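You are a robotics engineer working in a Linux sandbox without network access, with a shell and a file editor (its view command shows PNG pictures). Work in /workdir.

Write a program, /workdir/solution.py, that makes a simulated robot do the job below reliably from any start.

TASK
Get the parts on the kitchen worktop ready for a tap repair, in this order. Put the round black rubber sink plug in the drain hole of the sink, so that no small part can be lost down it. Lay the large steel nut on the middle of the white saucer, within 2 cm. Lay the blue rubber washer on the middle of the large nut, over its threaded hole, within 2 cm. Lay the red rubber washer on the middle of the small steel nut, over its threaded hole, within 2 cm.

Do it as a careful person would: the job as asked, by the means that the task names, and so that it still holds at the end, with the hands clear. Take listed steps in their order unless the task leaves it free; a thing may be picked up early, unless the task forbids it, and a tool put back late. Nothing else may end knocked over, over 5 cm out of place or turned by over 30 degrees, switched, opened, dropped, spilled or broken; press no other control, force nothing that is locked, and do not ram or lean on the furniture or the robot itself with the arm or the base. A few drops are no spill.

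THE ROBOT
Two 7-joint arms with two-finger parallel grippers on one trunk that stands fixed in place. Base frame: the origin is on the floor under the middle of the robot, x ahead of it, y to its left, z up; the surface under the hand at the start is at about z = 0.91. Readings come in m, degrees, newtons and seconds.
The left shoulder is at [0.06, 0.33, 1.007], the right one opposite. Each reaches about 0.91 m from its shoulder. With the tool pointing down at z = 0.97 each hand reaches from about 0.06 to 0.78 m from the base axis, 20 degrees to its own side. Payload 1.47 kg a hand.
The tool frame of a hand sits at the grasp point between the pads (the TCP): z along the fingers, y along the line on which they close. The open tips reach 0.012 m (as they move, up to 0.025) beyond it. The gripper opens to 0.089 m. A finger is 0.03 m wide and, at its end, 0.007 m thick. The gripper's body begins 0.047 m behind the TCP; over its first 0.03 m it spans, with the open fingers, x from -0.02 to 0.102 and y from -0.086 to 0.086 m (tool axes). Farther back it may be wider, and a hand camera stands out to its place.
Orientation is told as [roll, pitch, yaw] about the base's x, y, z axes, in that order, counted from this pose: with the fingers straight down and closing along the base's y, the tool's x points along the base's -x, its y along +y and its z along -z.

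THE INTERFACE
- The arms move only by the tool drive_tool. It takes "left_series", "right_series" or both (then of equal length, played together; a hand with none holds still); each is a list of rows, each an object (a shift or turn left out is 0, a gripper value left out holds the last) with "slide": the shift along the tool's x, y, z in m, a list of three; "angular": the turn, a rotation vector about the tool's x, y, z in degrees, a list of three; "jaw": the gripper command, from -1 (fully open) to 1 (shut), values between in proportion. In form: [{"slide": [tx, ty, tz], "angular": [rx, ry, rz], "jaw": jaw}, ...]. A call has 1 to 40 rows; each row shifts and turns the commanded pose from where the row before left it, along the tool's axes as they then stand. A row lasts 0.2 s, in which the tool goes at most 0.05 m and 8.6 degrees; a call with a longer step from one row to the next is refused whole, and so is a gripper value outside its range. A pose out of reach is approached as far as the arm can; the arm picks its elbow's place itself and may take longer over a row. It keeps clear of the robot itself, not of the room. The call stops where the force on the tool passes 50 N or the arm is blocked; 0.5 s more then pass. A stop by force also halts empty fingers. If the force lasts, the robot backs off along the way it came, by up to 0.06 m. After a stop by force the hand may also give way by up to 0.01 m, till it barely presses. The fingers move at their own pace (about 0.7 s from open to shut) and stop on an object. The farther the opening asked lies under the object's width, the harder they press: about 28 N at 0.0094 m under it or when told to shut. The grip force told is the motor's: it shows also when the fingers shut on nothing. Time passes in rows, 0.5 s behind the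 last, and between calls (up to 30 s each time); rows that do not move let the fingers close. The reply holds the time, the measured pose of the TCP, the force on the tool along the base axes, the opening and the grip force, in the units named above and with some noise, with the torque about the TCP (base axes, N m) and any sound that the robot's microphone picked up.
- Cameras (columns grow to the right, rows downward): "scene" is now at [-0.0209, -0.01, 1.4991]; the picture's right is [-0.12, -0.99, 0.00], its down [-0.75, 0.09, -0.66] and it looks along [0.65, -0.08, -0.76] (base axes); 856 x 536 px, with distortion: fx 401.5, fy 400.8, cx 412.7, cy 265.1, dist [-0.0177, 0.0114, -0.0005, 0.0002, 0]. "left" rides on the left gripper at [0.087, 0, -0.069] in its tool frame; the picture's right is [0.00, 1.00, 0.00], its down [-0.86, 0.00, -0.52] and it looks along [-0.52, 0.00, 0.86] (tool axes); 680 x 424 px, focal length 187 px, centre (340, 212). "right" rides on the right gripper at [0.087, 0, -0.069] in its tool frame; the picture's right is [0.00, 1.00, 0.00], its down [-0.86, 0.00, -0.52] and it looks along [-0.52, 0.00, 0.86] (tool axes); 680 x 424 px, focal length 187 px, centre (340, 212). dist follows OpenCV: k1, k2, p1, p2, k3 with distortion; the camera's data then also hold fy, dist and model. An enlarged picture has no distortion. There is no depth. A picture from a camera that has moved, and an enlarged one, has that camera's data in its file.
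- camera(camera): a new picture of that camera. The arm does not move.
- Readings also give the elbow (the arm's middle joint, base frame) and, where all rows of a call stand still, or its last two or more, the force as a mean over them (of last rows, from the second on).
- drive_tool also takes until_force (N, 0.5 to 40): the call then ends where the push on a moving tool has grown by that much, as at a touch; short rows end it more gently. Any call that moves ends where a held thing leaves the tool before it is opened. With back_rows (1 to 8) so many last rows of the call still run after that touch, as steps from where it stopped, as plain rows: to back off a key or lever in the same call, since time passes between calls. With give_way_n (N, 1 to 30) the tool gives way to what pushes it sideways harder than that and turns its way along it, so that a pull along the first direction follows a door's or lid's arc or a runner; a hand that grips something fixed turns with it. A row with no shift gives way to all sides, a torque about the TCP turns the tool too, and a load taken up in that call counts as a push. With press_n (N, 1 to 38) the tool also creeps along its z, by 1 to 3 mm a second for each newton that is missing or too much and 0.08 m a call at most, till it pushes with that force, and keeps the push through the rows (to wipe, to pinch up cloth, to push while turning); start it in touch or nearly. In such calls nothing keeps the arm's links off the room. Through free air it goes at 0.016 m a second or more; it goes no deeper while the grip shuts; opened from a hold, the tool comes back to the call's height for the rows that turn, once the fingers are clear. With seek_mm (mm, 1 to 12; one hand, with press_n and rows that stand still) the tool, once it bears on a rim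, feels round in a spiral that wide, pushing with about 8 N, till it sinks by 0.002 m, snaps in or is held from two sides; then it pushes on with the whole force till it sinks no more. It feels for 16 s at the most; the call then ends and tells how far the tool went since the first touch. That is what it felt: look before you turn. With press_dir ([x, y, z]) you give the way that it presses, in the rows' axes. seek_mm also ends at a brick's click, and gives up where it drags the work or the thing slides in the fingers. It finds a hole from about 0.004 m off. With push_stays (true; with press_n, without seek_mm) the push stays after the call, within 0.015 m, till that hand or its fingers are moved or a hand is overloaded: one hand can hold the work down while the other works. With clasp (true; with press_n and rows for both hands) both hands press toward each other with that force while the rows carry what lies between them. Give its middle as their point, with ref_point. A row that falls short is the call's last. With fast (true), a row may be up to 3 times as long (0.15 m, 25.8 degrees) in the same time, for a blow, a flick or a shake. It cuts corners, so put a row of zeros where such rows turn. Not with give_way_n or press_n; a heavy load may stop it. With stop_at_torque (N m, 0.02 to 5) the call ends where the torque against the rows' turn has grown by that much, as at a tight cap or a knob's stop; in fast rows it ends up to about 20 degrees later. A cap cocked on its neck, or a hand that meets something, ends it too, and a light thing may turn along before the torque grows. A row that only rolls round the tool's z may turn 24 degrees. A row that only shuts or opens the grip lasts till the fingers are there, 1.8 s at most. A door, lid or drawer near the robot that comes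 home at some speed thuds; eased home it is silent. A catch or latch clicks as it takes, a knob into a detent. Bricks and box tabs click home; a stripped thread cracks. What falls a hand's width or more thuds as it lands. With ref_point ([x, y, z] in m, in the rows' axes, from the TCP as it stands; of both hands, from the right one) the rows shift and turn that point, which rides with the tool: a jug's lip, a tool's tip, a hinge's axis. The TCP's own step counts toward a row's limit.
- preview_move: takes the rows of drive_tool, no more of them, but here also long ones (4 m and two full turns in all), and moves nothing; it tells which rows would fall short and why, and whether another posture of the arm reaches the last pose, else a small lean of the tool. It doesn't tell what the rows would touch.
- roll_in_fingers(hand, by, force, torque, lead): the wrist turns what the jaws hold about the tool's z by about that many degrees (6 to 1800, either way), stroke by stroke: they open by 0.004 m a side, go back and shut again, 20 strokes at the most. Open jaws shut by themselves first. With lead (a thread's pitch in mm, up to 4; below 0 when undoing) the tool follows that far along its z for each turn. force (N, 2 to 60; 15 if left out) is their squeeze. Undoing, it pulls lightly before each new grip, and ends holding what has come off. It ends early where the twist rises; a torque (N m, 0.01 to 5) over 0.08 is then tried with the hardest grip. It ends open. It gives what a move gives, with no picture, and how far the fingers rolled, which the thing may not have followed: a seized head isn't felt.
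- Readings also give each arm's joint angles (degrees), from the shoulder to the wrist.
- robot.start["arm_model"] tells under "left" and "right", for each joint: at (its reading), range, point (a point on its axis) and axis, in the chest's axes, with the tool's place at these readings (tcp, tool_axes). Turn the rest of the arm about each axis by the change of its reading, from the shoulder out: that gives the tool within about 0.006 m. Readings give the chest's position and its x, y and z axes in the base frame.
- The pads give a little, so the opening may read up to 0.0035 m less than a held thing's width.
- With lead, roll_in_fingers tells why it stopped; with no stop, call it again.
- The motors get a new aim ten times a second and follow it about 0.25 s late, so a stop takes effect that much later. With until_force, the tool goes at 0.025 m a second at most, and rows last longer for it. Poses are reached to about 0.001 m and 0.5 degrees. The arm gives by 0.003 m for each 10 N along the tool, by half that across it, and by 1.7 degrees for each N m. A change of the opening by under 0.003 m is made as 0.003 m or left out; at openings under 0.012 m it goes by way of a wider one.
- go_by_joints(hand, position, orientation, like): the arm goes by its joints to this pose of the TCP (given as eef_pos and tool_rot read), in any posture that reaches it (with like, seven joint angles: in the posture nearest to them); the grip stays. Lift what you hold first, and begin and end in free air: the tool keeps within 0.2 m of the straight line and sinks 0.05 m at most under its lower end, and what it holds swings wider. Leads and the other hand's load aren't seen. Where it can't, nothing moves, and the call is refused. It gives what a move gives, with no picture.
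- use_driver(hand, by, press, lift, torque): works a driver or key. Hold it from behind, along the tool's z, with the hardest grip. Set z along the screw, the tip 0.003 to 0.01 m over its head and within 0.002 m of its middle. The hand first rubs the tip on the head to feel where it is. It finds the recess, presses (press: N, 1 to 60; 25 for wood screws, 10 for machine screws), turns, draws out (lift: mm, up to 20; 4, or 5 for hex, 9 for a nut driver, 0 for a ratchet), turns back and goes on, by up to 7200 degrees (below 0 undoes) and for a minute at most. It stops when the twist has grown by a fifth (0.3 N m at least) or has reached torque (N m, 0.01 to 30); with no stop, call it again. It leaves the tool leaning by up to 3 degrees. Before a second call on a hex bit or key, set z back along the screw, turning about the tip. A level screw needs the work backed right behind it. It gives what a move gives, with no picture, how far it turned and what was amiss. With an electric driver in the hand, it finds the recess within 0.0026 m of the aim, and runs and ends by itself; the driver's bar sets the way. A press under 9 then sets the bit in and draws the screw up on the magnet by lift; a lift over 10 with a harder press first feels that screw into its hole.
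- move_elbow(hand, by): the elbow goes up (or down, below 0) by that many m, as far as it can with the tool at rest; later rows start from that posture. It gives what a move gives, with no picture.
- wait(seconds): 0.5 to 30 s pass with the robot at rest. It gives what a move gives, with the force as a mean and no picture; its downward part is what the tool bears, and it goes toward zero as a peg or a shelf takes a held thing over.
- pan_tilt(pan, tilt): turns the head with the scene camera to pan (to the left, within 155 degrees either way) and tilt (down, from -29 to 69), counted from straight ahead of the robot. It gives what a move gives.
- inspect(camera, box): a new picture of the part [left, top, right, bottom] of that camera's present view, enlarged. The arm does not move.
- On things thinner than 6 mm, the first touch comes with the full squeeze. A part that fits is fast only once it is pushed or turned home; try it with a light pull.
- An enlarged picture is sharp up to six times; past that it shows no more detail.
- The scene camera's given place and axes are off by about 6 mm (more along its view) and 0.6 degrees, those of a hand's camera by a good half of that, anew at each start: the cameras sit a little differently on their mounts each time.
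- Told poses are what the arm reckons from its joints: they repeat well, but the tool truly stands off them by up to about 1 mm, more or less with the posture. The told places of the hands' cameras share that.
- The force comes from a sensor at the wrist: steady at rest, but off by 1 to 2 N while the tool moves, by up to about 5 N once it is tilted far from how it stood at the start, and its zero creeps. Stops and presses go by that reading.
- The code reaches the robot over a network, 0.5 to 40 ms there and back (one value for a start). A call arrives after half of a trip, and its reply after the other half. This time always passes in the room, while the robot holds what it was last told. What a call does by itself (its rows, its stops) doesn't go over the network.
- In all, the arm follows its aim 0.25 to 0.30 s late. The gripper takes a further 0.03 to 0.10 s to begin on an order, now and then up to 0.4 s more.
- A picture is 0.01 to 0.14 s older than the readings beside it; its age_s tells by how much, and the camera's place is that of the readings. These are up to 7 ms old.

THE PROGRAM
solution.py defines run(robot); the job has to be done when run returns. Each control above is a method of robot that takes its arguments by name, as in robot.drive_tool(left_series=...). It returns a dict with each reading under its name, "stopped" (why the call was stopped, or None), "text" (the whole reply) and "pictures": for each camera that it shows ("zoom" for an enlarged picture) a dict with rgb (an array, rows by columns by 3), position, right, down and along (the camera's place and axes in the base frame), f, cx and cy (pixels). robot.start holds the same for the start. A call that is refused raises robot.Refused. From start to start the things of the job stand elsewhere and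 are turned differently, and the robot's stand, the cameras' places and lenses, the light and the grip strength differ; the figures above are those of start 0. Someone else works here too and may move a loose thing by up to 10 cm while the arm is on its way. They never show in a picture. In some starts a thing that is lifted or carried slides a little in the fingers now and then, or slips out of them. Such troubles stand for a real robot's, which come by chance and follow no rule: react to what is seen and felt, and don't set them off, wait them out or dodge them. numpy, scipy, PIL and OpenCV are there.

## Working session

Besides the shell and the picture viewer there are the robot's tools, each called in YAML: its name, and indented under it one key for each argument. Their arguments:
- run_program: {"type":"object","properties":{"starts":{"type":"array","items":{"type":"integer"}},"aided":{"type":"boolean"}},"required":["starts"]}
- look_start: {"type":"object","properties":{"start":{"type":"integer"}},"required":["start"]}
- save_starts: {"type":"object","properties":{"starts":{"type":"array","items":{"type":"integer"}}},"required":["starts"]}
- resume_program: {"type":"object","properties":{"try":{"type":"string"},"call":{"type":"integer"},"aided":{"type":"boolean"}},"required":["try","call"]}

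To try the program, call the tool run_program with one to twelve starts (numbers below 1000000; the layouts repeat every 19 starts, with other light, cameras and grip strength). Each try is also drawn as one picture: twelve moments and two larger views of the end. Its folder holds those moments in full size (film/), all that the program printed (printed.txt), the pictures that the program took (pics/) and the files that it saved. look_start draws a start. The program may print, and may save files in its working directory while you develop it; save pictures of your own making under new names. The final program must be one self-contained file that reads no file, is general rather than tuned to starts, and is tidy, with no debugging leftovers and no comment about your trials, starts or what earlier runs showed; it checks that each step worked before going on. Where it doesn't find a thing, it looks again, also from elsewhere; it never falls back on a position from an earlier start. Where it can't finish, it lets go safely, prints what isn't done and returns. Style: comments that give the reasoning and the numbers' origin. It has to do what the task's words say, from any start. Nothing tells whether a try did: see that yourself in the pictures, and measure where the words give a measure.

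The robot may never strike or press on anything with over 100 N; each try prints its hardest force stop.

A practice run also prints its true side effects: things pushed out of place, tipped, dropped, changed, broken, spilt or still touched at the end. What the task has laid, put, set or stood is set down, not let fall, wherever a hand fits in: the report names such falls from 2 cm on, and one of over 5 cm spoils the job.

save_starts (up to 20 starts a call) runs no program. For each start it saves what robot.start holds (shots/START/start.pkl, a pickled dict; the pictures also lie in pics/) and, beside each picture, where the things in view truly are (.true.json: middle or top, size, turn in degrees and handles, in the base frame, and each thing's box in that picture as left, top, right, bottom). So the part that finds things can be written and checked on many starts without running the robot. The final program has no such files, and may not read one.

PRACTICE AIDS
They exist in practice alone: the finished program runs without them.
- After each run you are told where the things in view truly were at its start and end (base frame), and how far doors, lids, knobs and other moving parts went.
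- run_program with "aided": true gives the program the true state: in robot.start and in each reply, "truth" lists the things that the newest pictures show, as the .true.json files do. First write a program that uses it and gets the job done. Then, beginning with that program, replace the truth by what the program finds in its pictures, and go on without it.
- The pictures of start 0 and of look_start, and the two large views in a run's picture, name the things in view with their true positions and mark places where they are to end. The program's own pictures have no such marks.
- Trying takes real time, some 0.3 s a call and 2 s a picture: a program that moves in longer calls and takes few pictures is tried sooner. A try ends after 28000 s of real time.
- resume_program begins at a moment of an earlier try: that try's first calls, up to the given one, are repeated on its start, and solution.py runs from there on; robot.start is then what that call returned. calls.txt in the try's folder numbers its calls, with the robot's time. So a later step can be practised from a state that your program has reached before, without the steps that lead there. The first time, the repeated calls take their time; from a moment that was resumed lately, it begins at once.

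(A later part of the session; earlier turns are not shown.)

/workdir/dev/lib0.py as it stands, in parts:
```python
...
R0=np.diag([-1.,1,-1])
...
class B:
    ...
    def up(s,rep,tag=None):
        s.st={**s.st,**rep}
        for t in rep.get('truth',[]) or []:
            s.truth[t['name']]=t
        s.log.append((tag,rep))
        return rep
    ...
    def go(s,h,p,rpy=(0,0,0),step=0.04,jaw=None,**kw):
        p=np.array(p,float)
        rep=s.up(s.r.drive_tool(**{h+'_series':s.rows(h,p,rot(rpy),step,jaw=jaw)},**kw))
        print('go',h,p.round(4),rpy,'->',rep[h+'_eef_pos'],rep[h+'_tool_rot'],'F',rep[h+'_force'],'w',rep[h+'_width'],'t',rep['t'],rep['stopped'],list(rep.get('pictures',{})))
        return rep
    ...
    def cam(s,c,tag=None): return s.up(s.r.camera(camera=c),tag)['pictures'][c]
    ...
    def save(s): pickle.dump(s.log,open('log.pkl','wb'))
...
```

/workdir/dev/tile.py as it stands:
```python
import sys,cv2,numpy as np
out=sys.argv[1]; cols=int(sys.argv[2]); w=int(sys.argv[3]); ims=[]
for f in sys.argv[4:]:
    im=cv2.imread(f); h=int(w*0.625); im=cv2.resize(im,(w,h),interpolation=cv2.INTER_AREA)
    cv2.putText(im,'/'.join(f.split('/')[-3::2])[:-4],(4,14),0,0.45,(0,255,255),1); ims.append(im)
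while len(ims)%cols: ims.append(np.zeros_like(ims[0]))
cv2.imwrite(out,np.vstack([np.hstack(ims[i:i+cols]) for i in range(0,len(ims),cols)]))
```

View /workdir/dev/t.png

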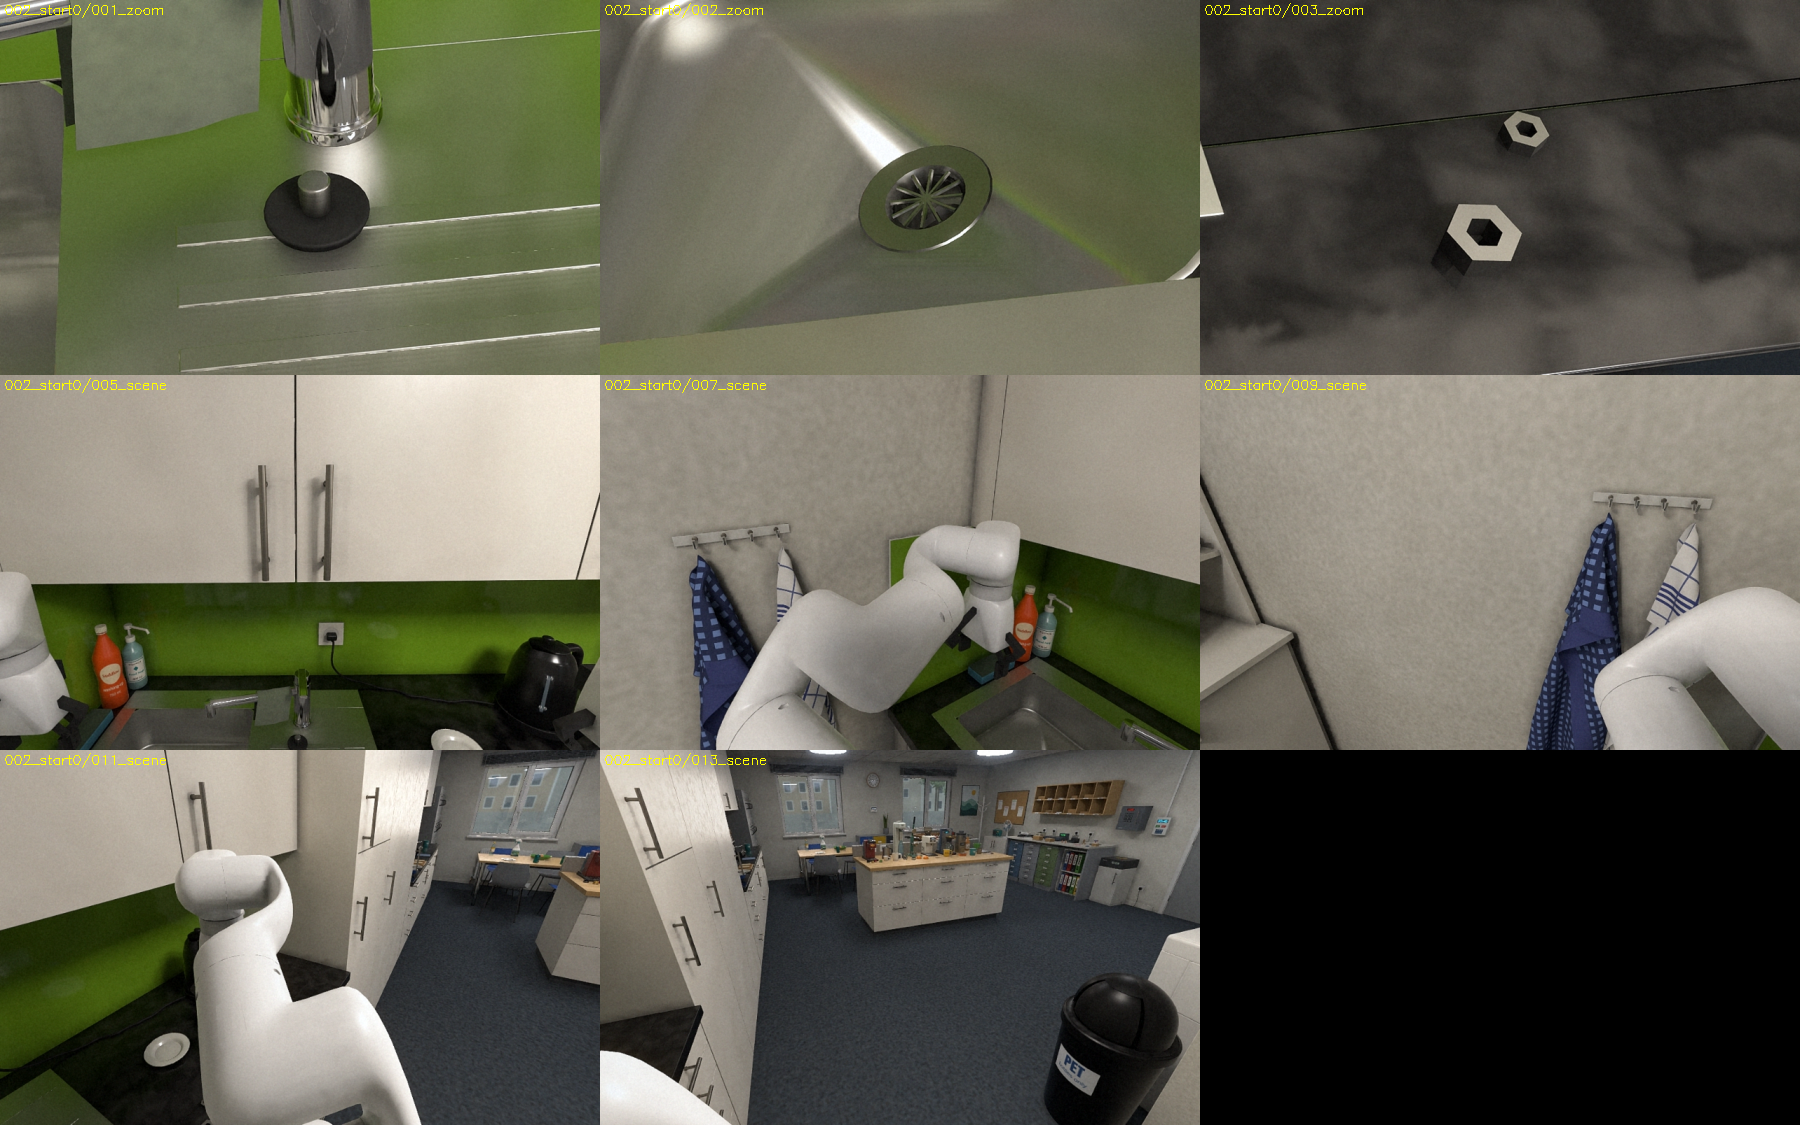

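View /workdir/runs/002_start0/film.png

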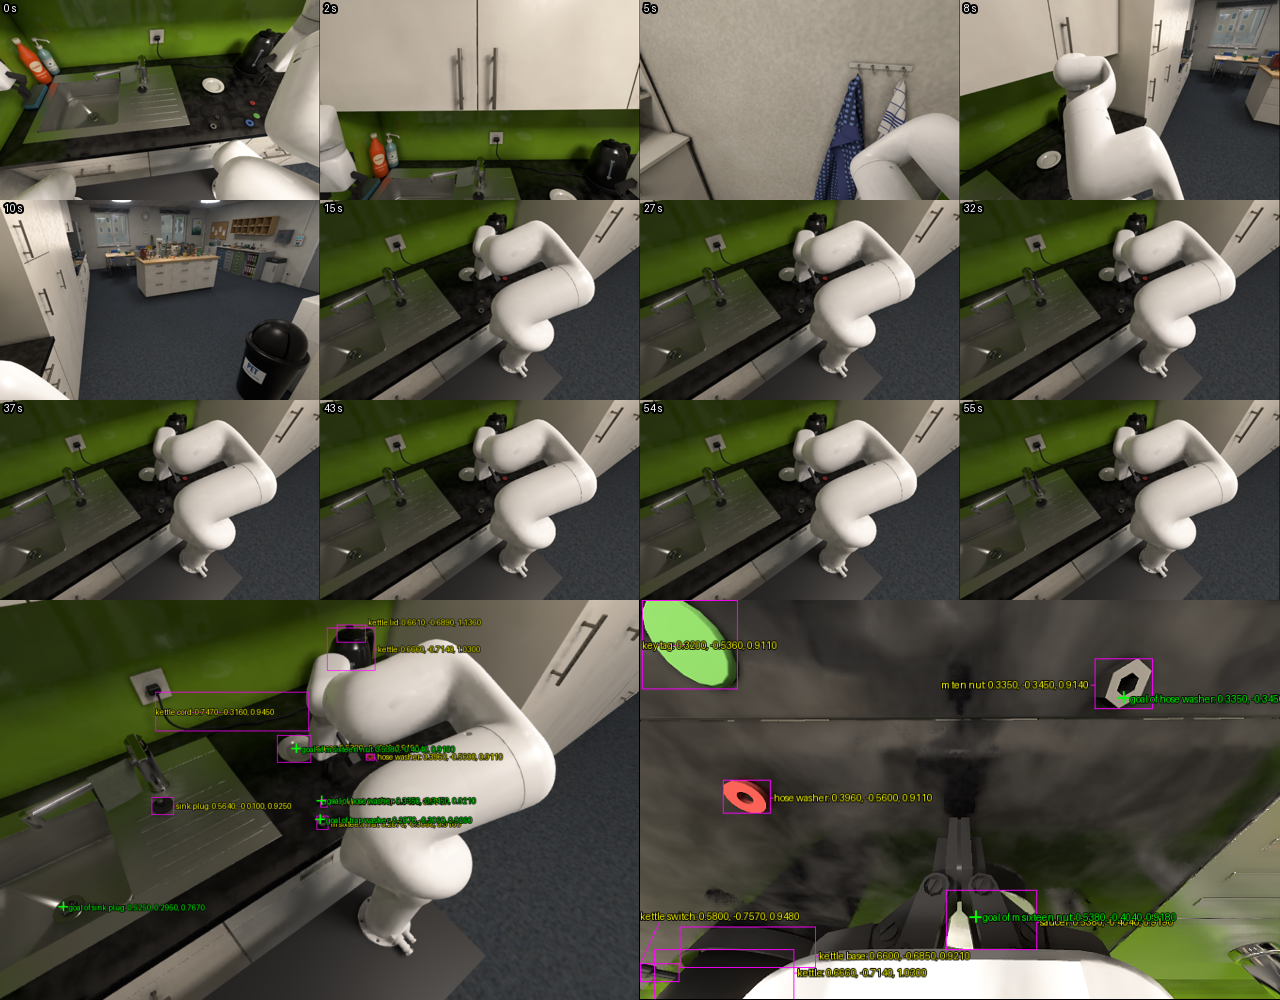

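```bash
cd /workdir; cat > dev/ortho.py <<'E'
import pickle,json,numpy as np,cv2
def project(pic,P):
    d=np.asarray(P,float)-np.array(pic['position']); z=d@np.array(pic['along'])
    x=d@np.array(pic['right'])/z; y=d@np.array(pic['down'])/z
    if 'dist' in pic:
        k1,k2,p1,p2,k3=pic['dist']; r=x*x+y*y; g=1+k1*r+k2*r*r+k3*r**3
        x,y=x*g+2*p1*x*y+p2*(r+2*x*x), y*g+p1*(r+2*y*y)+2*p2*x*y
    u=pic['cx']+pic['f']*x; v=pic['cy']+pic.get('fy',pic['f'])*y
    return np.where(z>0,u,-1e4),np.where(z>0,v,-1e4)
def ray(pic,u,v):
    K=np.array([[pic['f'],0,pic['cx']],[0,pic.get('fy',pic['f']),pic['cy']],[0,0,1]])
    x,y=cv2.undistortPoints(np.array([[[u,v]]],float),K,np.array(pic.get('dist',[0,0,0,0,0]),float))[0,0]
    d=x*np.array(pic['right'])+y*np.array(pic['down'])+np.array(pic['along']); return np.array(pic['position']),d/np.linalg.norm(d)
def truth(i):
    T={}
    for c in ['scene','left','right']:
        for t in json.load(open(f'/workdir/shots/{i}/pics/000_{c}.true.json'))['things']: T[t['name']]=t
    return T
def start(i): return pickle.load(open(f'/workdir/shots/{i}/start.pkl','rb'))
if __name__=='__main__':
    acc=[]
    X,Y=np.meshgrid(np.arange(0.4,-0.4,-0.001),np.arange(0.4,-1.45,-0.001),indexing='ij')
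    for i in range(19):
        o=truth(i)['sink outlet']['top']; pic=start(i)['pictures']['scene']
        u,v=project(pic,np.dstack([X+o[0],Y+o[1],0*X+0.912]))
        im=cv2.remap(pic['rgb'],u.astype('f4'),v.astype('f4'),cv2.INTER_LINEAR).astype('f4')
        im[(u<0)|(u>855)|(v<0)|(v>535)]=np.nan
        acc.append(im)
    m=np.nan_to_num(np.nanmedian(acc,0)); m=(255*(m/255)**0.6).astype('u1')[:,:,::-1].copy()
    for x in np.arange(-0.3,0.4,0.1):
        r=int(round((0.4-x)*1000)); cv2.line(m,(0,r),(1850,r),(0,255,255),1); cv2.putText(m,f'{x:.1f}',(0,r),0,0.5,(0,255,255))
    for y in np.arange(-1.4,0.4,0.1):
        c=int(round((0.4-y)*1000)); cv2.line(m,(c,0),(c,800),(0,255,255),1); cv2.putText(m,f'{y:.1f}',(c,12),0,0.5,(0,255,255))
    cv2.imwrite('dev/t.png',m)
E
python3 dev/ortho.py 2>/dev/null
```

```text
(no output)
```

View /workdir/dev/t.png

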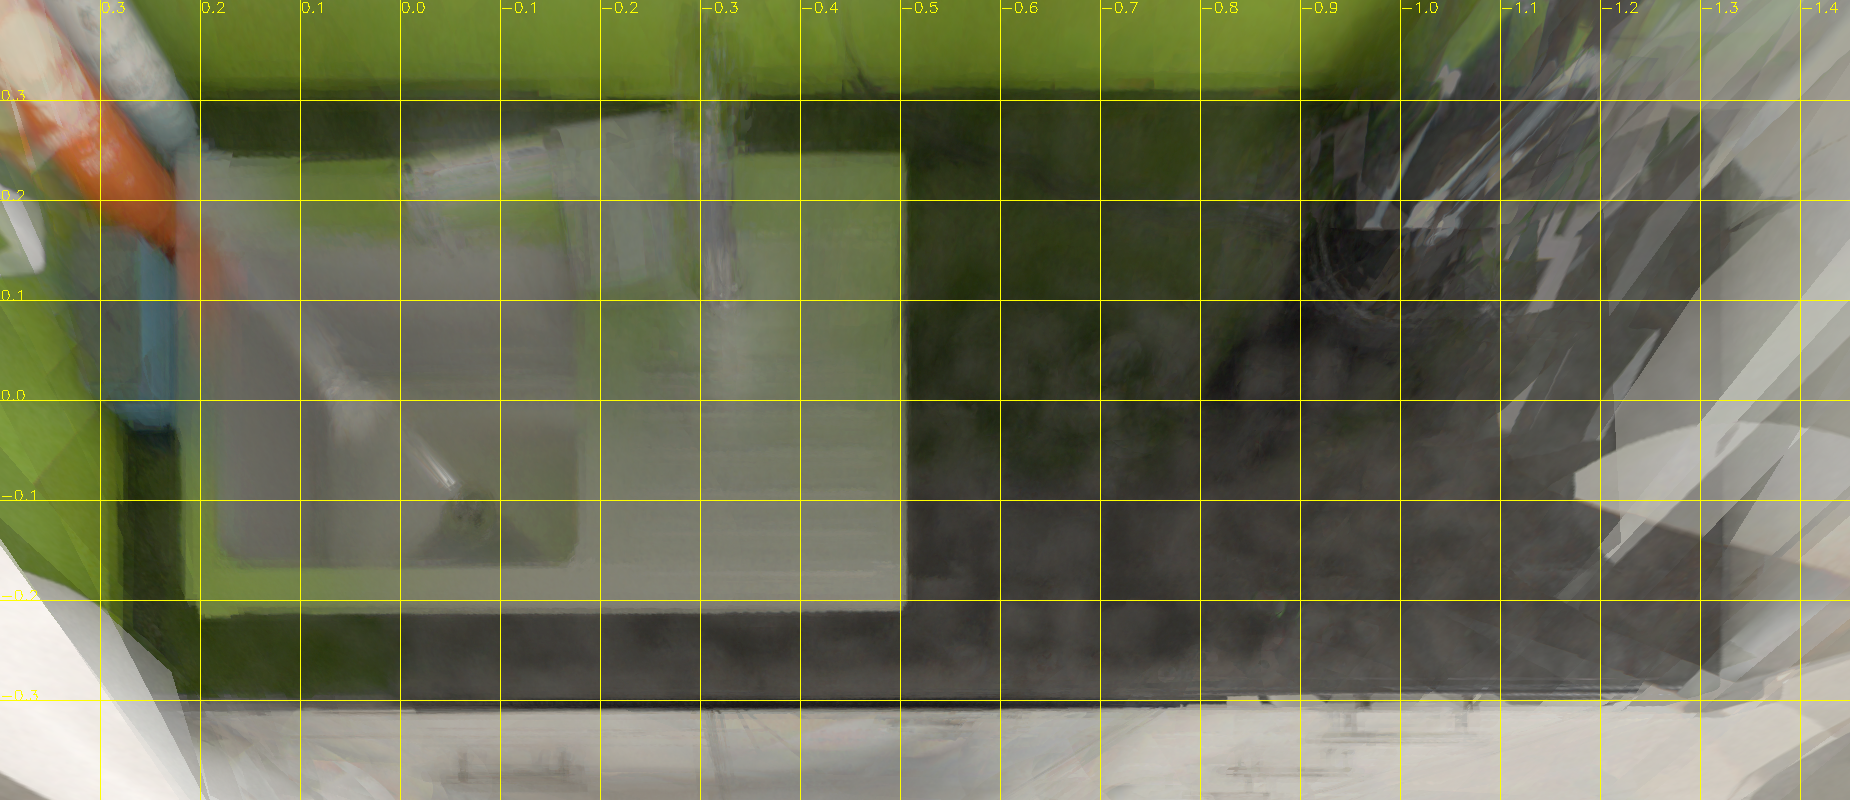

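```bash
cd /workdir; cat > dev/kin.py <<'E'
import numpy as np,pickle
from scipy.spatial.transform import Rotation as Rot
def zero_model(m):
    P=np.array(m['point']);A=np.array(m['axis']);A/=np.linalg.norm(A,axis=1)[:,None];q=np.radians(m['at'])
    tcp=np.array(m['tcp']);T=np.array(m['tool_axes']).T
    for j in range(6,-1,-1):
        R=Rot.from_rotvec(-A[j]*q[j]).as_matrix()
        P[j+1:]=(P[j+1:]-P[j])@R.T+P[j];A[j+1:]=A[j+1:]@R.T;tcp=R@(tcp-P[j])+P[j];T=R@T
    return P,A,tcp,T
if __name__=='__main__':
    np.set_printoptions(precision=4,suppress=True)
    for i in (0,3):
      s=pickle.load(open(f'/workdir/shots/{i}/start.pkl','rb'))
      for h in('left','right'):
        P,A,tcp,T=zero_model(s['arm_model'][h]);print(h);print(np.hstack([P,A]),tcp,T.ravel())
    for i in range(19):
      s=pickle.load(open(f'/workdir/shots/{i}/start.pkl','rb'));print(i,s['left_joint angles'],s['right_joint angles'])
E
python3 dev/kin.py
```

```text
left
[[ 0.06    0.33    0.      0.      0.     -1.    ]
 [ 0.06    0.33    0.      0.      1.      0.    ]
 [ 0.0601  0.33    0.293  -0.0001 -0.     -1.    ]
 [ 0.1125  0.33    0.293  -0.      1.     -0.    ]
 [ 0.0351  0.3301  0.6355 -0.0001 -0.0001 -1.    ]
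 [ 0.0351  0.3301  0.6355 -0.      1.      0.    ]
 [-0.0409  0.33    0.7326 -0.0002  0.0001 -1.    ]] [-0.0408  0.3301  0.8823] [-1.      0.0001  0.0002 -0.0001 -1.     -0.0001  0.0002 -0.0001  1.    ]
right
[[ 0.06   -0.33    0.      0.      0.      1.    ]
 [ 0.06   -0.33    0.     -0.      1.      0.    ]
 [ 0.06   -0.33    0.293   0.0001 -0.      1.    ]
 [ 0.1125 -0.33    0.293  -0.      1.     -0.0001]
 [ 0.0351 -0.33    0.6355  0.0001  0.0001  1.    ]
 [ 0.0351 -0.33    0.6355 -0.      1.     -0.0001]
 [-0.0409 -0.33    0.7325 -0.      0.0002  1.    ]] [-0.0409 -0.3299  0.8823] [-1.      0.     -0.     -0.     -1.      0.0002 -0.      0.0002  1.    ]
left
[[ 0.06    0.33    0.      0.      0.     -1.    ]
 [ 0.06    0.33    0.     -0.      1.      0.    ]
 [ 0.06    0.33    0.293   0.0001 -0.     -1.    ]
 [ 0.1125  0.33    0.293  -0.      1.     -0.    ]
 [ 0.035   0.33    0.6356 -0.     -0.     -1.    ]
 [ 0.035   0.33    0.6356 -0.0001  1.     -0.    ]
 [-0.041   0.3299  0.7327  0.0001 -0.     -1.    ]] [-0.041   0.33    0.8825] [-1.      0.0001 -0.0001 -0.0001 -1.      0.     -0.0001  0.      1.    ]
right
[[ 0.06   -0.33    0.      0.      0.      1.    ]
 [ 0.06   -0.33    0.      0.      1.      0.    ]
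 [ 0.06   -0.33    0.293   0.0001  0.      1.    ]
 [ 0.1125 -0.33    0.293   0.      1.      0.    ]
 [ 0.035  -0.33    0.6356  0.0001  0.      1.    ]
 [ 0.035  -0.33    0.6356  0.0002  1.     -0.    ]
 [-0.041  -0.33    0.7326  0.      0.      1.    ]] [-0.0409 -0.3299  0.8824] [-1.     -0.0002  0.      0.0002 -1.      0.      0.      0.      1.    ]
0 [-31.1, -32.7, 10.5, 113.6, 5.6, 98.6, 158.5] [-61.1, -43.7, 18.7, 111.7, 13.6, 109.9, 137.3]
1 [-42.9, -32.5, 17.1, 108.5, 9.5, 102.7, 154.0] [61.8, -48.6, -19.9, 111.0, -16.4, 114.9, -138.5]
2 [-35.9, -15.2, 9.5, 111.6, 2.5, 83.4, 153.1] [70.7, -39.0, -25.7, 105.8, -16.8, 109.4, -135.6]
3 [40.2, 3.3, 8.0, 92.4, -0.5, 84.5, -131.7] [-71.8, -33.2, 32.2, 100.8, 17.9, 107.4, 141.5]
4 [55.5, -30.5, -18.8, 103.1, -9.9, 106.0, -143.2] [36.5, -8.4, 3.3, 98.2, 0.4, 90.1, -140.2]
5 [-47.6, -36.9, 20.6, 118.5, 12.3, 96.4, 150.5] [-61.1, -45.5, 26.3, 107.6, 20.1, 113.4, 146.2]
6 [-52.6, -16.6, 23.8, 111.5, 6.7, 83.8, 149.6] [67.2, -51.1, -34.2, 121.9, -26.6, 102.3, -142.1]
7 [-80.1, -27.0, 50.6, 110.6, 20.6, 87.5, 146.1] [-61.6, -39.5, 22.8, 113.5, 14.8, 103.2, 139.9]
8 [49.4, -3.1, 5.2, 89.0, 0.3, 94.1, -125.4] [-56.4, -12.3, 21.4, 90.7, 4.5, 100.7, 145.4]
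9 [-61.1, -40.7, 27.8, 118.2, 17.9, 98.6, 143.5] [-65.8, -34.6, 24.7, 114.5, 13.8, 97.4, 136.7]
10 [-56.5, -10.5, 28.8, 86.7, 5.1, 102.4, 152.9] [74.3, -53.2, -37.0, 121.4, -29.7, 103.6, -137.6]
11 [-56.5, -18.9, 34.8, 111.4, 10.7, 84.4, 155.8] [-66.2, -26.4, 23.4, 100.5, 10.5, 103.8, 137.5]
12 [38.0, -15.7, 8.2, 102.8, 2.2, 92.8, -133.9] [67.9, -39.7, -24.0, 104.9, -16.2, 111.4, -137.1]
13 [-53.8, -15.2, 24.1, 103.0, 6.0, 90.8, 149.6] [69.4, -46.9, -22.1, 105.4, -18.1, 118.1, -134.9]
14 [44.3, -4.0, 8.9, 87.7, 0.6, 96.3, -126.7] [-58.6, -46.4, 27.4, 122.5, 19.8, 99.8, 144.5]
15 [33.0, -6.4, 8.4, 103.1, 0.9, 83.3, -138.7] [-73.6, -27.6, 39.7, 110.8, 17.2, 91.1, 143.0]
16 [46.5, -6.4, 3.4, 81.4, 0.4, 104.9, -130.0] [66.4, -44.6, -22.7, 108.7, -16.9, 112.6, -136.9]
17 [-83.7, -25.8, 49.0, 110.8, 19.2, 87.0, 141.2] [-61.0, -40.1, 33.8, 116.6, 21.4, 97.6, 149.2]
18 [-54.0, -33.3, 22.5, 117.8, 12.2, 93.4, 145.8] [47.4, 8.4, 4.3, 85.9, -0.6, 85.7, -128.3]
```

```bash
cd /workdir; cat >> dev/lib0.py <<'E'
class Arm:
    def __init__(s,m,chest):
        P=np.array(m['point'])+chest;A=np.array(m['axis']);A/=np.linalg.norm(A,axis=1)[:,None];q=np.radians(m['at'])
        tcp=np.array(m['tcp'])+chest;T=np.array(m['tool_axes']).T
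        for j in range(6,-1,-1):
            R=Rot.from_rotvec(-A[j]*q[j]).as_matrix()
            P[j+1:]=(P[j+1:]-P[j])@R.T+P[j];A[j+1:]=A[j+1:]@R.T;tcp=R@(tcp-P[j])+P[j];T=R@T
        s.P,s.A,s.tcp,s.T=P,A,tcp,T; s.lim=np.radians(m['range'])
        s.K=np.array([np.cross(np.eye(3),a) for a in A]); s.K2=s.K@s.K
    def fk(s,q):
        q=np.atleast_2d(q);N=len(q);R=np.broadcast_to(np.eye(3),(N,3,3));p=np.broadcast_to(s.P[0],(N,3));Rs=[];ps=[]
        for j in range(7):
            if j: p=p+R@(s.P[j]-s.P[j-1])
            R=R@(np.eye(3)+np.sin(q[:,j])[:,None,None]*s.K[j]+(1-np.cos(q[:,j]))[:,None,None]*s.K2[j]);Rs.append(R);ps.append(p)
        ps.append(p+R@(s.tcp-s.P[6]));Rs.append(R@s.T)
        return np.stack(ps,1),np.stack(Rs,1)
    def ik(s,p,R,q,it=60):
        q=np.atleast_2d(q).copy()
        for _ in range(it):
            ps,Rs=s.fk(q);ax=np.einsum('njab,jb->nja',Rs[:,:7],s.A)
            J=np.concatenate([np.cross(ax,ps[:,7:]-ps[:,:7]),0.3*ax],2).transpose(0,2,1)
            e=np.hstack([p-ps[:,7],0.3*Rot.from_matrix(R@Rs[:,7].transpose(0,2,1)).as_rotvec()])
            dq=(J.transpose(0,2,1)@np.linalg.solve(J@J.transpose(0,2,1)+1e-4*np.eye(6),e[...,None]))[...,0]
            dq*=np.minimum(1,0.3/np.abs(dq).max(1).clip(1e-9))[:,None]
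            q=np.clip(q+dq,s.lim[:,0]+0.05,s.lim[:,1]-0.05)
        return q,np.linalg.norm(e,axis=1)
def rpy_of(R): return Rot.from_matrix(R@R0).as_euler('xyz',degrees=True)
def aim(az,tilt,spin=0):
    "tool tilted by tilt toward azimuth az; spin 0: camera on the upper, far side"
    return Rot.from_euler('ZYZ',[az,-tilt,180+spin],degrees=True).as_matrix()@R0
def gbj(b,h,p,R,seed=None):
    arm=Arm(b.r.start['arm_model'][h],np.array(b.r.start['chest position']))
    q0=np.radians(b.st[h+'_joint angles'])
    q,e=arm.ik(np.array(p),R,q0 if seed is None else np.radians(seed))
    try:
        t0=b.st['t']
        rep=b.up(b.r.go_by_joints(hand=h,position=list(map(float,p)),orientation=rpy_of(R).tolist(),like=np.degrees(q[0]).tolist()))
        print('gbj',h,p,'e',e.round(4),'want',np.degrees(q[0]).round(1).tolist(),'got',rep[h+'_joint angles'],rep[h+'_eef_pos'],'dt',round(rep['t']-t0,1),rep['stopped'], rep['text'].split('head pan')[1][20:])
    except b.r.Refused as x: print('refused',p,np.degrees(q[0]).round(1),e,x)
E
cat dev/lib0.py > solution.py; cat >> solution.py <<'E'
def run(robot):
    b=B(robot)
    def shots(h):
        b.cam(h,'hand'); pic=b.cam('scene','scene')
    b.up(robot.pan_tilt(pan=15,tilt=38))
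    b.go('right',[0.35,-0.3,1.1])
    gbj(b,'left',[0.40,0.33,1.10],aim(0,0,90),[0,0,0,100,0,80,-90]); shots('left')
    gbj(b,'left',[0.42,0.33,1.10],aim(0,20,0),[0,0,0,100,0,80,0]); shots('left')
    gbj(b,'left',[0.45,0.33,1.00],aim(0,65,0)); shots('left')
    gbj(b,'left',[0.45,0.33,1.10],aim(0,65,0)); shots('left')
    gbj(b,'left',[0.58,0.33,1.16],aim(0,55,0)); shots('left')
    gbj(b,'left',[0.62,0.43,1.16],aim(0,50,0)); shots('left')
    gbj(b,'left',[0.45,0.33,1.15],aim(0,55,0))
    gbj(b,'left',[0.45,0.15,1.10],aim(0,30,0))
    gbj(b,'left',[0.58,0.16,1.02],aim(45,40,0)); shots('left')
    gbj(b,'left',[0.45,0.15,1.12],aim(0,30,0))
    gbj(b,'left',[0.42,0.5,1.12],aim(0,30,0))
    gbj(b,'left',[0.42,0.68,1.05],aim(-20,50,0)); shots('left')
    b.go('right',[0.40,-0.1,1.08])
    gbj(b,'right',[0.50,0.0,1.05],aim(30,0,90),[30,0,0,100,0,80,-90]); shots('right')
    gbj(b,'right',[0.60,0.1,1.02],aim(60,60,0),[30,0,0,100,0,80,0]); shots('right')
    b.save()
E
```

```text
(no output)
```

run_program:
  starts: [4]

```text
start 4: the program ran to its end; ended at 38 s after 37 calls; force stops 0; side effects: none; picture: runs/003_start4/film.png
truly, at the start (base frame, m): sink plug middle [0.707, 0.254, 0.925], turned 180.0 degrees; sink outlet top [0.525, 0.645, 0.767], turned -90.0 degrees; m sixteen nut middle [0.262, -0.026, 0.916], turned -92.0 degrees; saucer middle [0.524, -0.112, 0.919], turned 166.0 degrees; trap washer middle [0.526, 0.099, 0.911], turned -140.0 degrees; hose washer middle [0.26, 0.023, 0.911], turned 147.0 degrees; m ten nut middle [0.287, -0.171, 0.914], turned -23.0 degrees; key tag middle [0.32, -0.197, 0.911], turned 0.0 degrees; tap lever middle [0.623, 0.326, 1.064], turned to -0.0 degrees (shut 0.0, open 28.0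); dishwasher start key middle [0.248, -0.015, 0.815], slid to -0.0 (shut 0.0, open 0.003); kettle lid middle [0.661, -0.339, 1.136], turned to -0.0 degrees (shut 0.0, open 82.0); dish cloth middle [0.608, 0.405, 0.997], its own corners [[0.633, 0.37, 0.944], [0.598, 0.456, 0.957], [0.579, 0.451, 0.958], [0.611, 0.364, 0.945]], 20% lying open; kettle cord middle [0.747, 0.034, 0.945]; kettle middle [0.666, -0.364, 1.03], turned -78.0 degrees; kettle switch middle [0.58, -0.407, 0.948], turned to 0.0 degrees (shut 0.0, open 14.0); kettle base middle [0.66, -0.335, 0.921], turned -78.0 degrees
truly, at the end (base frame, m): sink plug middle [0.707, 0.254, 0.925], turned 180.0 degrees; sink outlet top [0.525, 0.645, 0.767], turned -90.0 degrees; m sixteen nut middle [0.262, -0.026, 0.916], turned -92.0 degrees; saucer middle [0.524, -0.112, 0.919], turned 166.0 degrees; trap washer middle [0.526, 0.099, 0.911], turned -140.0 degrees; hose washer middle [0.26, 0.023, 0.911], turned 147.0 degrees; m ten nut middle [0.287, -0.171, 0.914], turned -23.0 degrees; kettle cord middle [0.747, 0.034, 0.945]; tap lever middle [0.623, 0.326, 1.064], turned to -0.0 degrees (shut 0.0, open 28.0); kettle plug middle [0.829, 0.222, 1.075], turned -90.0 degrees; sponge middle [0.582, 0.9, 0.926]; dish cloth middle [0.608, 0.405, 0.997], its own corners [[0.633, 0.37, 0.944], [0.598, 0.456, 0.957], [0.579, 0.451, 0.958], [0.611, 0.364, 0.945]], 20% lying open; washing-up liquid bottle middle [0.715, 0.9, 1.04], turned -48.0 degrees; bottle cap middle [0.715, 0.9, 1.165], turned -48.0 degrees; soap pump middle [0.791, 0.855, 1.125], slid to -0.0 (shut 0.0, open 0.013); key tag middle [0.32, -0.197, 0.911], turned 0.0 degrees
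truly, parts that move: tap lever turns from 0 (shut) to 28 (open) degrees: -0 at the start, -0 to -0 on the way, -0 at the end; dishwasher start key slides from 0 (shut) to 3 (open) mm: -0 at the start, -0 to -0 on the way, -0 at the end; kettle lid turns from 0 (shut) to 82 (open) degrees: -0 at the start, -0 to -0 on the way, -0 at the end; kettle switch turns from 0 (shut) to 14 (open) degrees: 0 at the start, 0 to 0 on the way, 0 at the end; cutlery drawer slides from 0 (shut) to 420 (open) mm: 0 at the start, 0 to 0 on the way, 0 at the end; soap pump slides from 0 (shut) to 13 (open) mm: -0 at the start, -0 to -0 on the way, -0 at the end
 [0.] want [-16.1, -27.1, 12.0, 120.2, 5.4, 86.4, 84.3] got [-15.7, -27.0, 11.7, 120.1, 5.3, 86.5, 84.2] [0.4001, 0.3303, 1.1003] dt 5.2 None 
gbj left [0.42, 0.33, 1.1] e [0.] want [0.0, -39.3, 0.0, 135.7, 0.0, 63.6, 0.0] got [0.4, -39.2, -0.3, 135.5, -0.2, 63.9, 0.0] [0.4193, 0.3297, 1.1] dt 2.4 None 
gbj left [0.45, 0.33, 1.0] e [0.0266] want [-0.4, -33.6, 0.3, 178.1, -0.4, -31.9, 0.4] got [0.0, -33.7, -0.2, 180.4, -0.3, -31.6, 0.2] [0.4495, 0.3301, 1.0001] dt 2.7 None 
gbj left [0.45, 0.33, 1.1] e [0.] want [-0.0, -54.0, 0.0, 171.0, -0.3, -2.0, 0.2] got [0.1, -54.1, -0.1, 170.9, -0.4, -1.7, 0.3] [0.4499, 0.3297, 1.0999] dt 1.4 None 
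gbj left [0.58, 0.33, 1.16] e [0.] want [0.2, -24.2, -0.1, 136.2, -0.3, 13.0, 0.3] got [0.8, -24.1, -0.8, 136.1, 0.0, 13.2, -0.2] [0.5806, 0.3305, 1.1594] dt 1.5 None 
gbj left [0.62, 0.43, 1.16] e [0.] want [10.9, -14.2, -20.6, 122.6, 10.2, 21.8, -19.2] got [9.2, -14.1, -19.2, 122.6, 11.9, 21.8, -20.6] [0.6199, 0.4305, 1.1599] dt 1.2 None 
gbj left [0.45, 0.33, 1.15] e [0.] want [0.3, -54.2, -0.2, 155.6, -0.5, 23.6, 0.4] got [0.2, -54.3, -0.3, 155.7, -0.1, 23.6, 0.1] [0.4495, 0.3303, 1.1498] dt 1.6 None 
gbj left [0.45, 0.15, 1.1] e [0.] want [-1.8, -33.7, 26.4, 133.3, 3.3, 49.7, 22.6] got [-0.5, -33.7, 25.4, 133.6, 2.0, 49.5, 23.7] [0.4496, 0.1504, 1.1005] dt 2.0 None 
gbj left [0.58, 0.16, 1.02] e [0.] want [-32.7, 16.2, 72.3, 108.2, -58.9, 73.3, 105.2] got [-32.8, 16.4, 72.5, 108.1, -59.0, 73.7, 104.9] [0.5799, 0.1606, 1.0201] dt 3.2 None 
gbj left [0.45, 0.15, 1.12] e [0.] want [-82.2, 46.6, 137.8, 125.3, -56.5, 79.7, 66.5] got [-81.7, 47.2, 137.7, 125.5, -57.1, 80.0, 66.9] [0.4495, 0.1499, 1.1198] dt 2.1 None 
gbj left [0.42, 0.5, 1.12] e [0.] want [-109.5, 87.5, 140.6, 127.8, -67.0, 99.4, 26.1] got [-160.4, 48.1, 143.8, 133.4, -22.5, 58.9, -6.9] [0.419, 0.5, 1.1199] dt 2.3 None 
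gbj left [0.42, 0.68, 1.05] e [0.] want [-142.2, 64.1, 104.5, 121.4, -23.5, 51.2, -52.0] got [-142.1, 64.2, 104.5, 121.3, -23.5, 51.3, -52.3] [0.4198, 0.6799, 1.0499] dt 1.6 None 
go right [ 0.4  -0.1   1.08] (0, 0, 0) -> [0.3993, -0.101, 1.0804] [-0.1, -0.1, -0.1] F [-0.4, 0.4, 0.1] w 0.0888 t 32.9 None []
gbj right [0.5, 0.0, 1.05] e [0.] want [33.8, 14.3, 3.6, 85.4, -0.9, 80.3, -82.5] got [36.0, 14.1, 1.0, 85.6, -0.2, 80.1, -82.8] [0.4999, -0.0007, 1.0502] dt 2.0 None 
gbj right [0.6, 0.1, 1.02] e [0.] want [23.1, 18.3, 17.2, 104.3, 85.5, 14.9, -100.6] got [24.9, 18.1, 15.0, 104.2, 86.1, 15.4, -100.8] [0.6004, 0.0999, 1.0206] dt 3.3 None
```

```bash
cd /workdir; P=runs/003_start4/pics; ls $P/*.png | tr '\n' ' '; python3 dev/tile.py dev/t.png 3 640 $(ls $P/*_left.png $P/*_right.png | grep -v 000_ | head -10)
```

```text
runs/003_start4/pics/000_left.png runs/003_start4/pics/000_right.png runs/003_start4/pics/000_scene.png runs/003_start4/pics/005_left.png runs/003_start4/pics/006_scene.png runs/003_start4/pics/008_left.png runs/003_start4/pics/009_scene.png runs/003_start4/pics/011_left.png runs/003_start4/pics/012_scene.png runs/003_start4/pics/014_left.png runs/003_start4/pics/015_scene.png runs/003_start4/pics/017_left.png runs/003_start4/pics/018_scene.png runs/003_start4/pics/020_left.png runs/003_start4/pics/021_scene.png runs/003_start4/pics/026_left.png runs/003_start4/pics/027_scene.png runs/003_start4/pics/032_left.png runs/003_start4/pics/033_scene.png runs/003_start4/pics/036_right.png runs/003_start4/pics/037_scene.png runs/003_start4/pics/039_right.png runs/003_start4/pics/040_scene.png 
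```

View /workdir/dev/t.png

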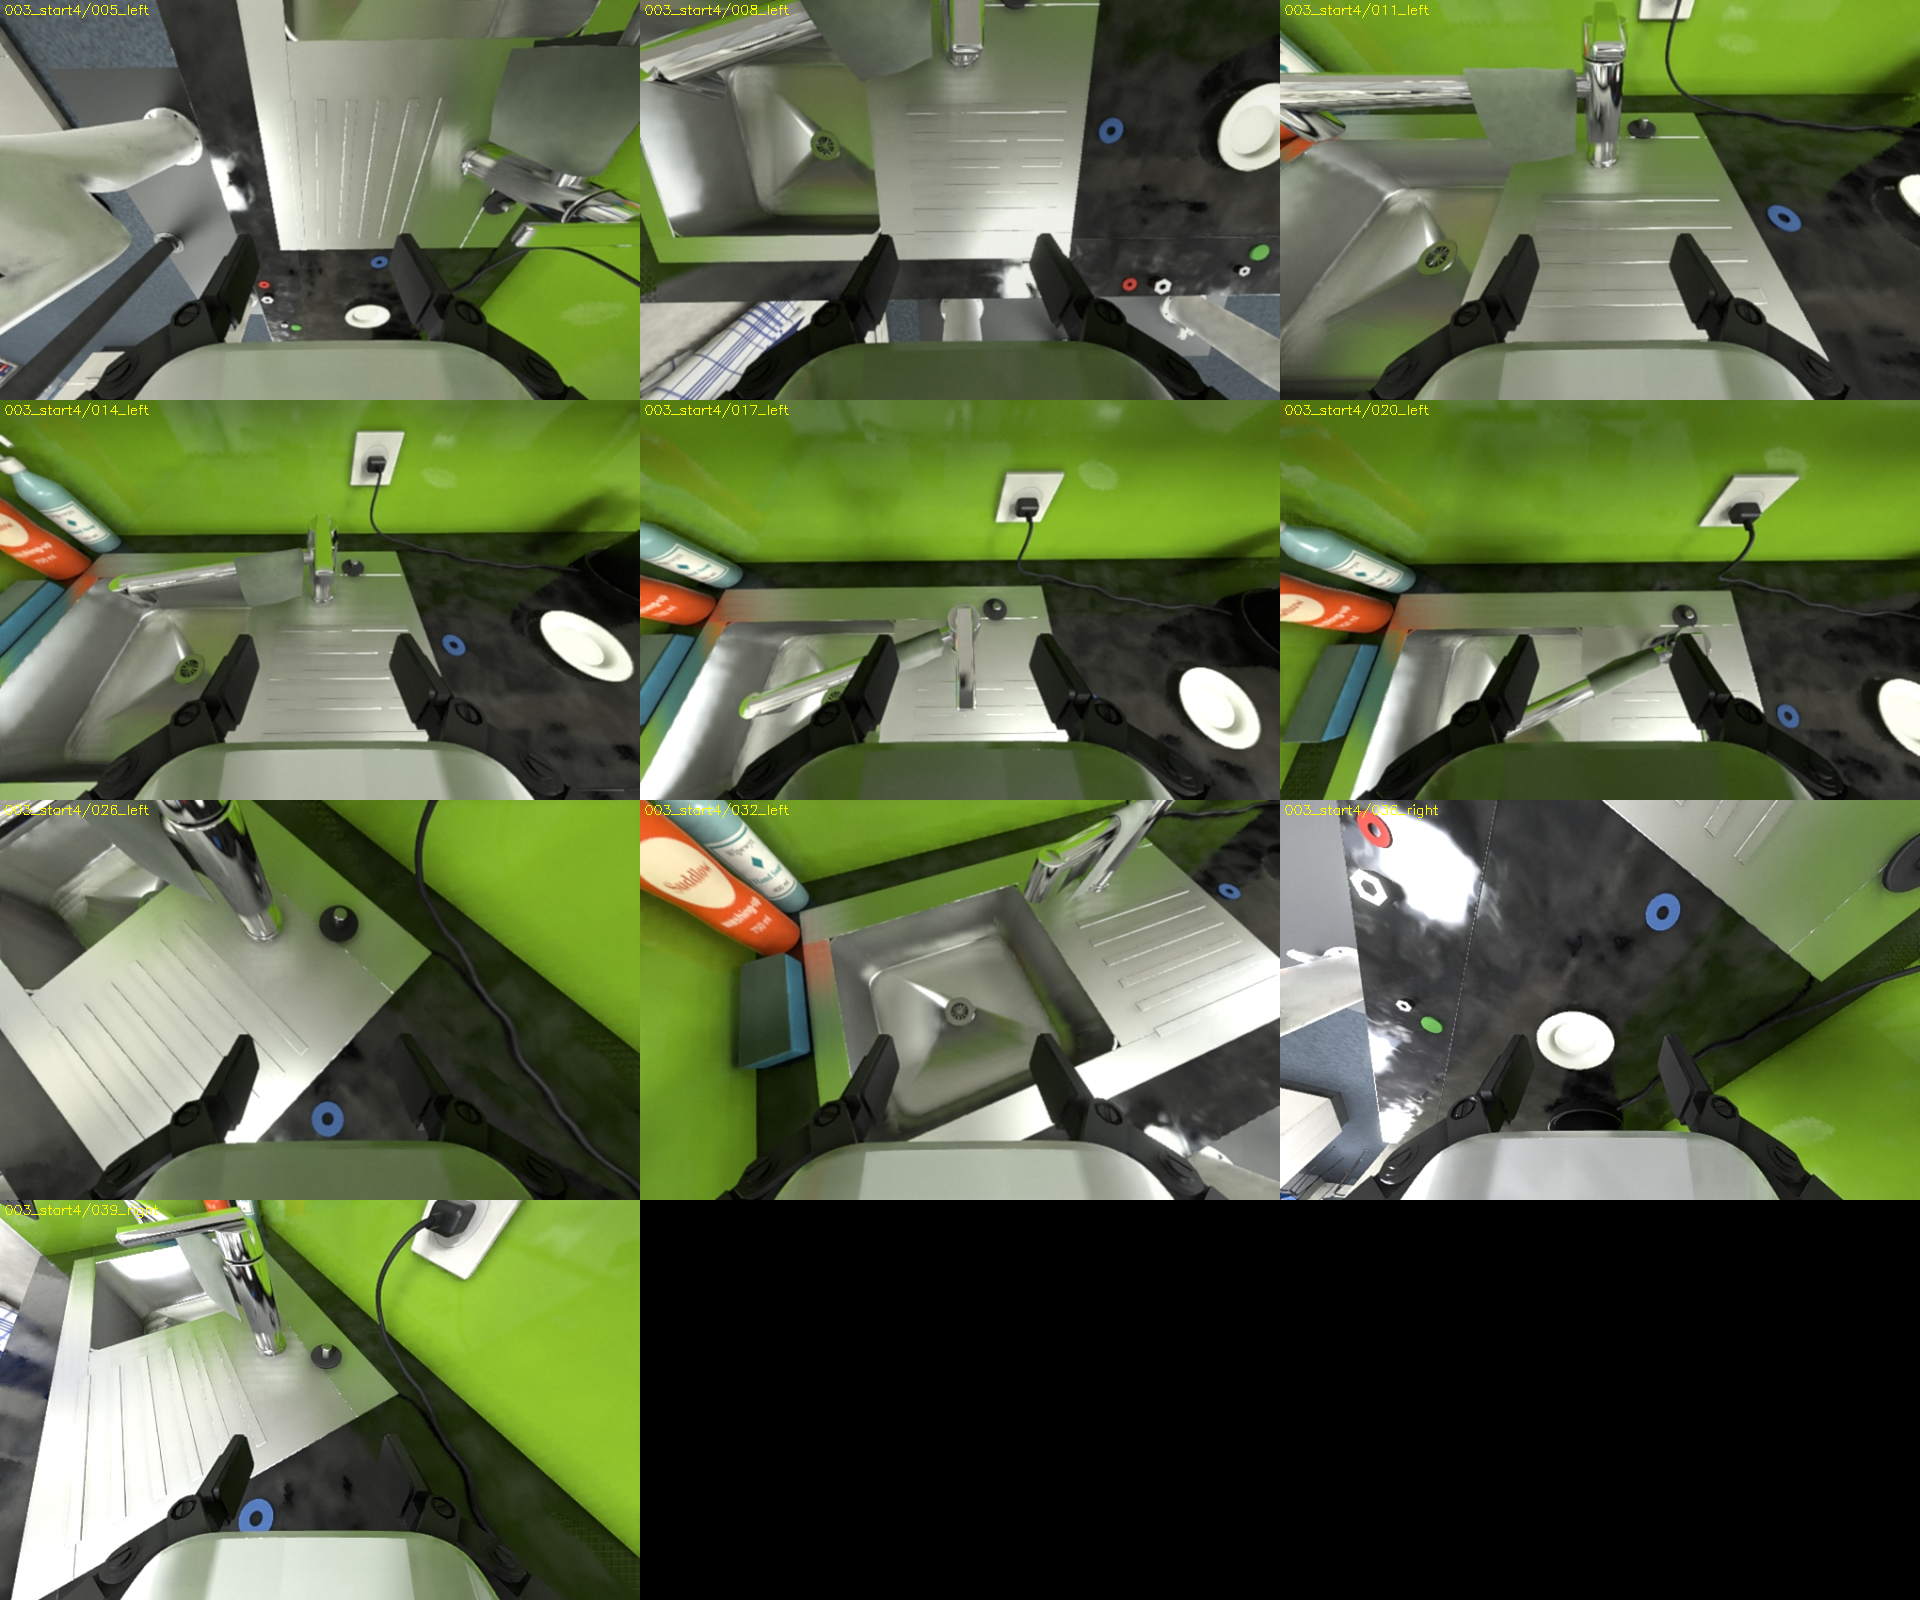

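```bash
cd /workdir; cat > dev/tri.py <<'E'
import sys; sys.path.insert(0,'/workdir/dev')
from ortho import *
def load(run,n):
    d=json.load(open(f'/workdir/runs/{run}/pics/{n}.json')); d['rgb']=cv2.imread(f'/workdir/runs/{run}/pics/{n}.png')[:,:,::-1].copy()
    for k in('position','right','down','along'): d[k]=np.array(d[k])
    return d
def tri(obs):
    A=np.zeros((3,3));b=np.zeros(3);rs=[ray(*o) for o in obs]
    for p,d in rs: M=np.eye(3)-np.outer(d,d);A+=M;b+=M@p
    X=np.linalg.solve(A,b);return X,[round(float(np.linalg.norm(np.cross(X-p,d))),4) for p,d in rs]
if __name__=='__main__':
    r='003_start4';k=680/640;o=np.array([0.525,0.645,0])
    def T(name,*obs):
        X,e=tri([(load(r,n),u*k,v*k) for n,u,v in obs]);print(name,(X-o).round(3),e)
    T('spout tip',('017_left',107,311),('014_left',116,184),('032_left',410,57))
    T('spout root',('017_left',308,236),('014_left',308,156),('011_left',308,84))
    T('lever tip',('017_left',326,306),('011_left',328,47),('039_right',122,39),('005_left',522,235))
    T('socket tl',('014_left',356,31),('017_left',369,72),('020_left',452,75))
    T('socket br',('014_left',394,85),('017_left',408,122),('020_left',476,127),('039_right',466,77))
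    T('cord bulge',('014_left',372,118),('017_left',381,165),('039_right',380,110),('011_left',390,55))
    T('tap foot',('014_left',322,197),('011_left',322,160),('026_left',264,128),('039_right',270,147))
    T('plug',('014_left',352,168),('011_left',361,129),('026_left',339,124),('039_right',326,158),('017_left',354,209))
    # wall cupboard corner on the left wall
    p=load('002_start0','007_scene');s=856/600
    for nm,(u,v) in {'cab corner':(1019-600,539-375),'cab b':(599,583-375),'splash front top':(890-600,539-375),'rail':(788-600,528-375)}.items():
        a,d=ray(p,u*s,v*s);print(nm,[( (a+d*(y+0.295-a[1])/d[1])-[0.525,0.295,0]).round(3) for y in(0.29,0.305)],d[2]/d[0])
    p=load('002_start0','005_scene')
    for nm,(u,v) in {'cab bottom':(295,582-375),'handle bottom':(265,580-375),'handle2':(328,579-375),'handle top':(262,465-375)}.items():
        a,d=ray(p,u*s,v*s);print(nm,[( (a+d*(x+0.525-a[0])/d[0])-[0.525,0.295,0]).round(3) for x in(-0.06,-0.03,0,0.03)])
E
python3 dev/tri.py;  P=runs/003_start4/pics; python3 dev/tile.py dev/t.png 3 640 $(ls $P/*_scene.png | grep -v 000_ | head -9)
```

```text
spout tip [ 0.021 -0.093  1.058] [0.0031, 0.0005, 0.0035]
spout root [ 0.103 -0.299  1.022] [0.0011, 0.002, 0.0031]
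lever tip [ 0.023 -0.32   1.071] [0.0015, 0.0024, 0.0047, 0.0028]
socket tl [ 0.316 -0.381  1.115] [0.0027, 0.0038, 0.0014]
socket br [ 0.298 -0.467  1.039] [0.0015, 0.0047, 0.004, 0.0067]
cord bulge [ 0.233 -0.423  1.003] [0.0031, 0.0034, 0.0075, 0.0039]
tap foot [ 0.109 -0.319  0.907] [0.0014, 0.0018, 0.0031, 0.0028]
plug [ 0.183 -0.39   0.912] [0.0017, 0.0017, 0.0027, 0.007, 0.002]
cab corner [array([0.154, 0.29 , 1.324]), array([0.176, 0.305, 1.318])] -0.3027011707181857
cab b [array([2.425, 0.29 , 0.662]), array([2.515, 0.305, 0.636])] -0.29432759774610195
splash front top [array([-0.286,  0.29 ,  1.386]), array([-0.277,  0.305,  1.381])] -0.5500497797015377
rail [array([-0.49 ,  0.29 ,  1.434]), array([-0.488,  0.305,  1.43 ])] -1.2855532877507503
cab bottom [array([-0.06 , -0.304,  1.389]), array([-0.03 , -0.305,  1.379]), array([ 0.   , -0.305,  1.368]), array([ 0.03 , -0.306,  1.358])]
handle bottom [array([-0.06 , -0.252,  1.393]), array([-0.03 , -0.249,  1.383]), array([ 0.   , -0.246,  1.372]), array([ 0.03 , -0.243,  1.362])]
handle2 [array([-0.06 , -0.362,  1.395]), array([-0.03 , -0.366,  1.385]), array([ 0.   , -0.371,  1.374]), array([ 0.03 , -0.375,  1.364])]
handle top [array([-0.06 , -0.251,  1.585]), array([-0.03 , -0.248,  1.587]), array([ 0.   , -0.246,  1.589]), array([ 0.03 , -0.243,  1.591])]
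```

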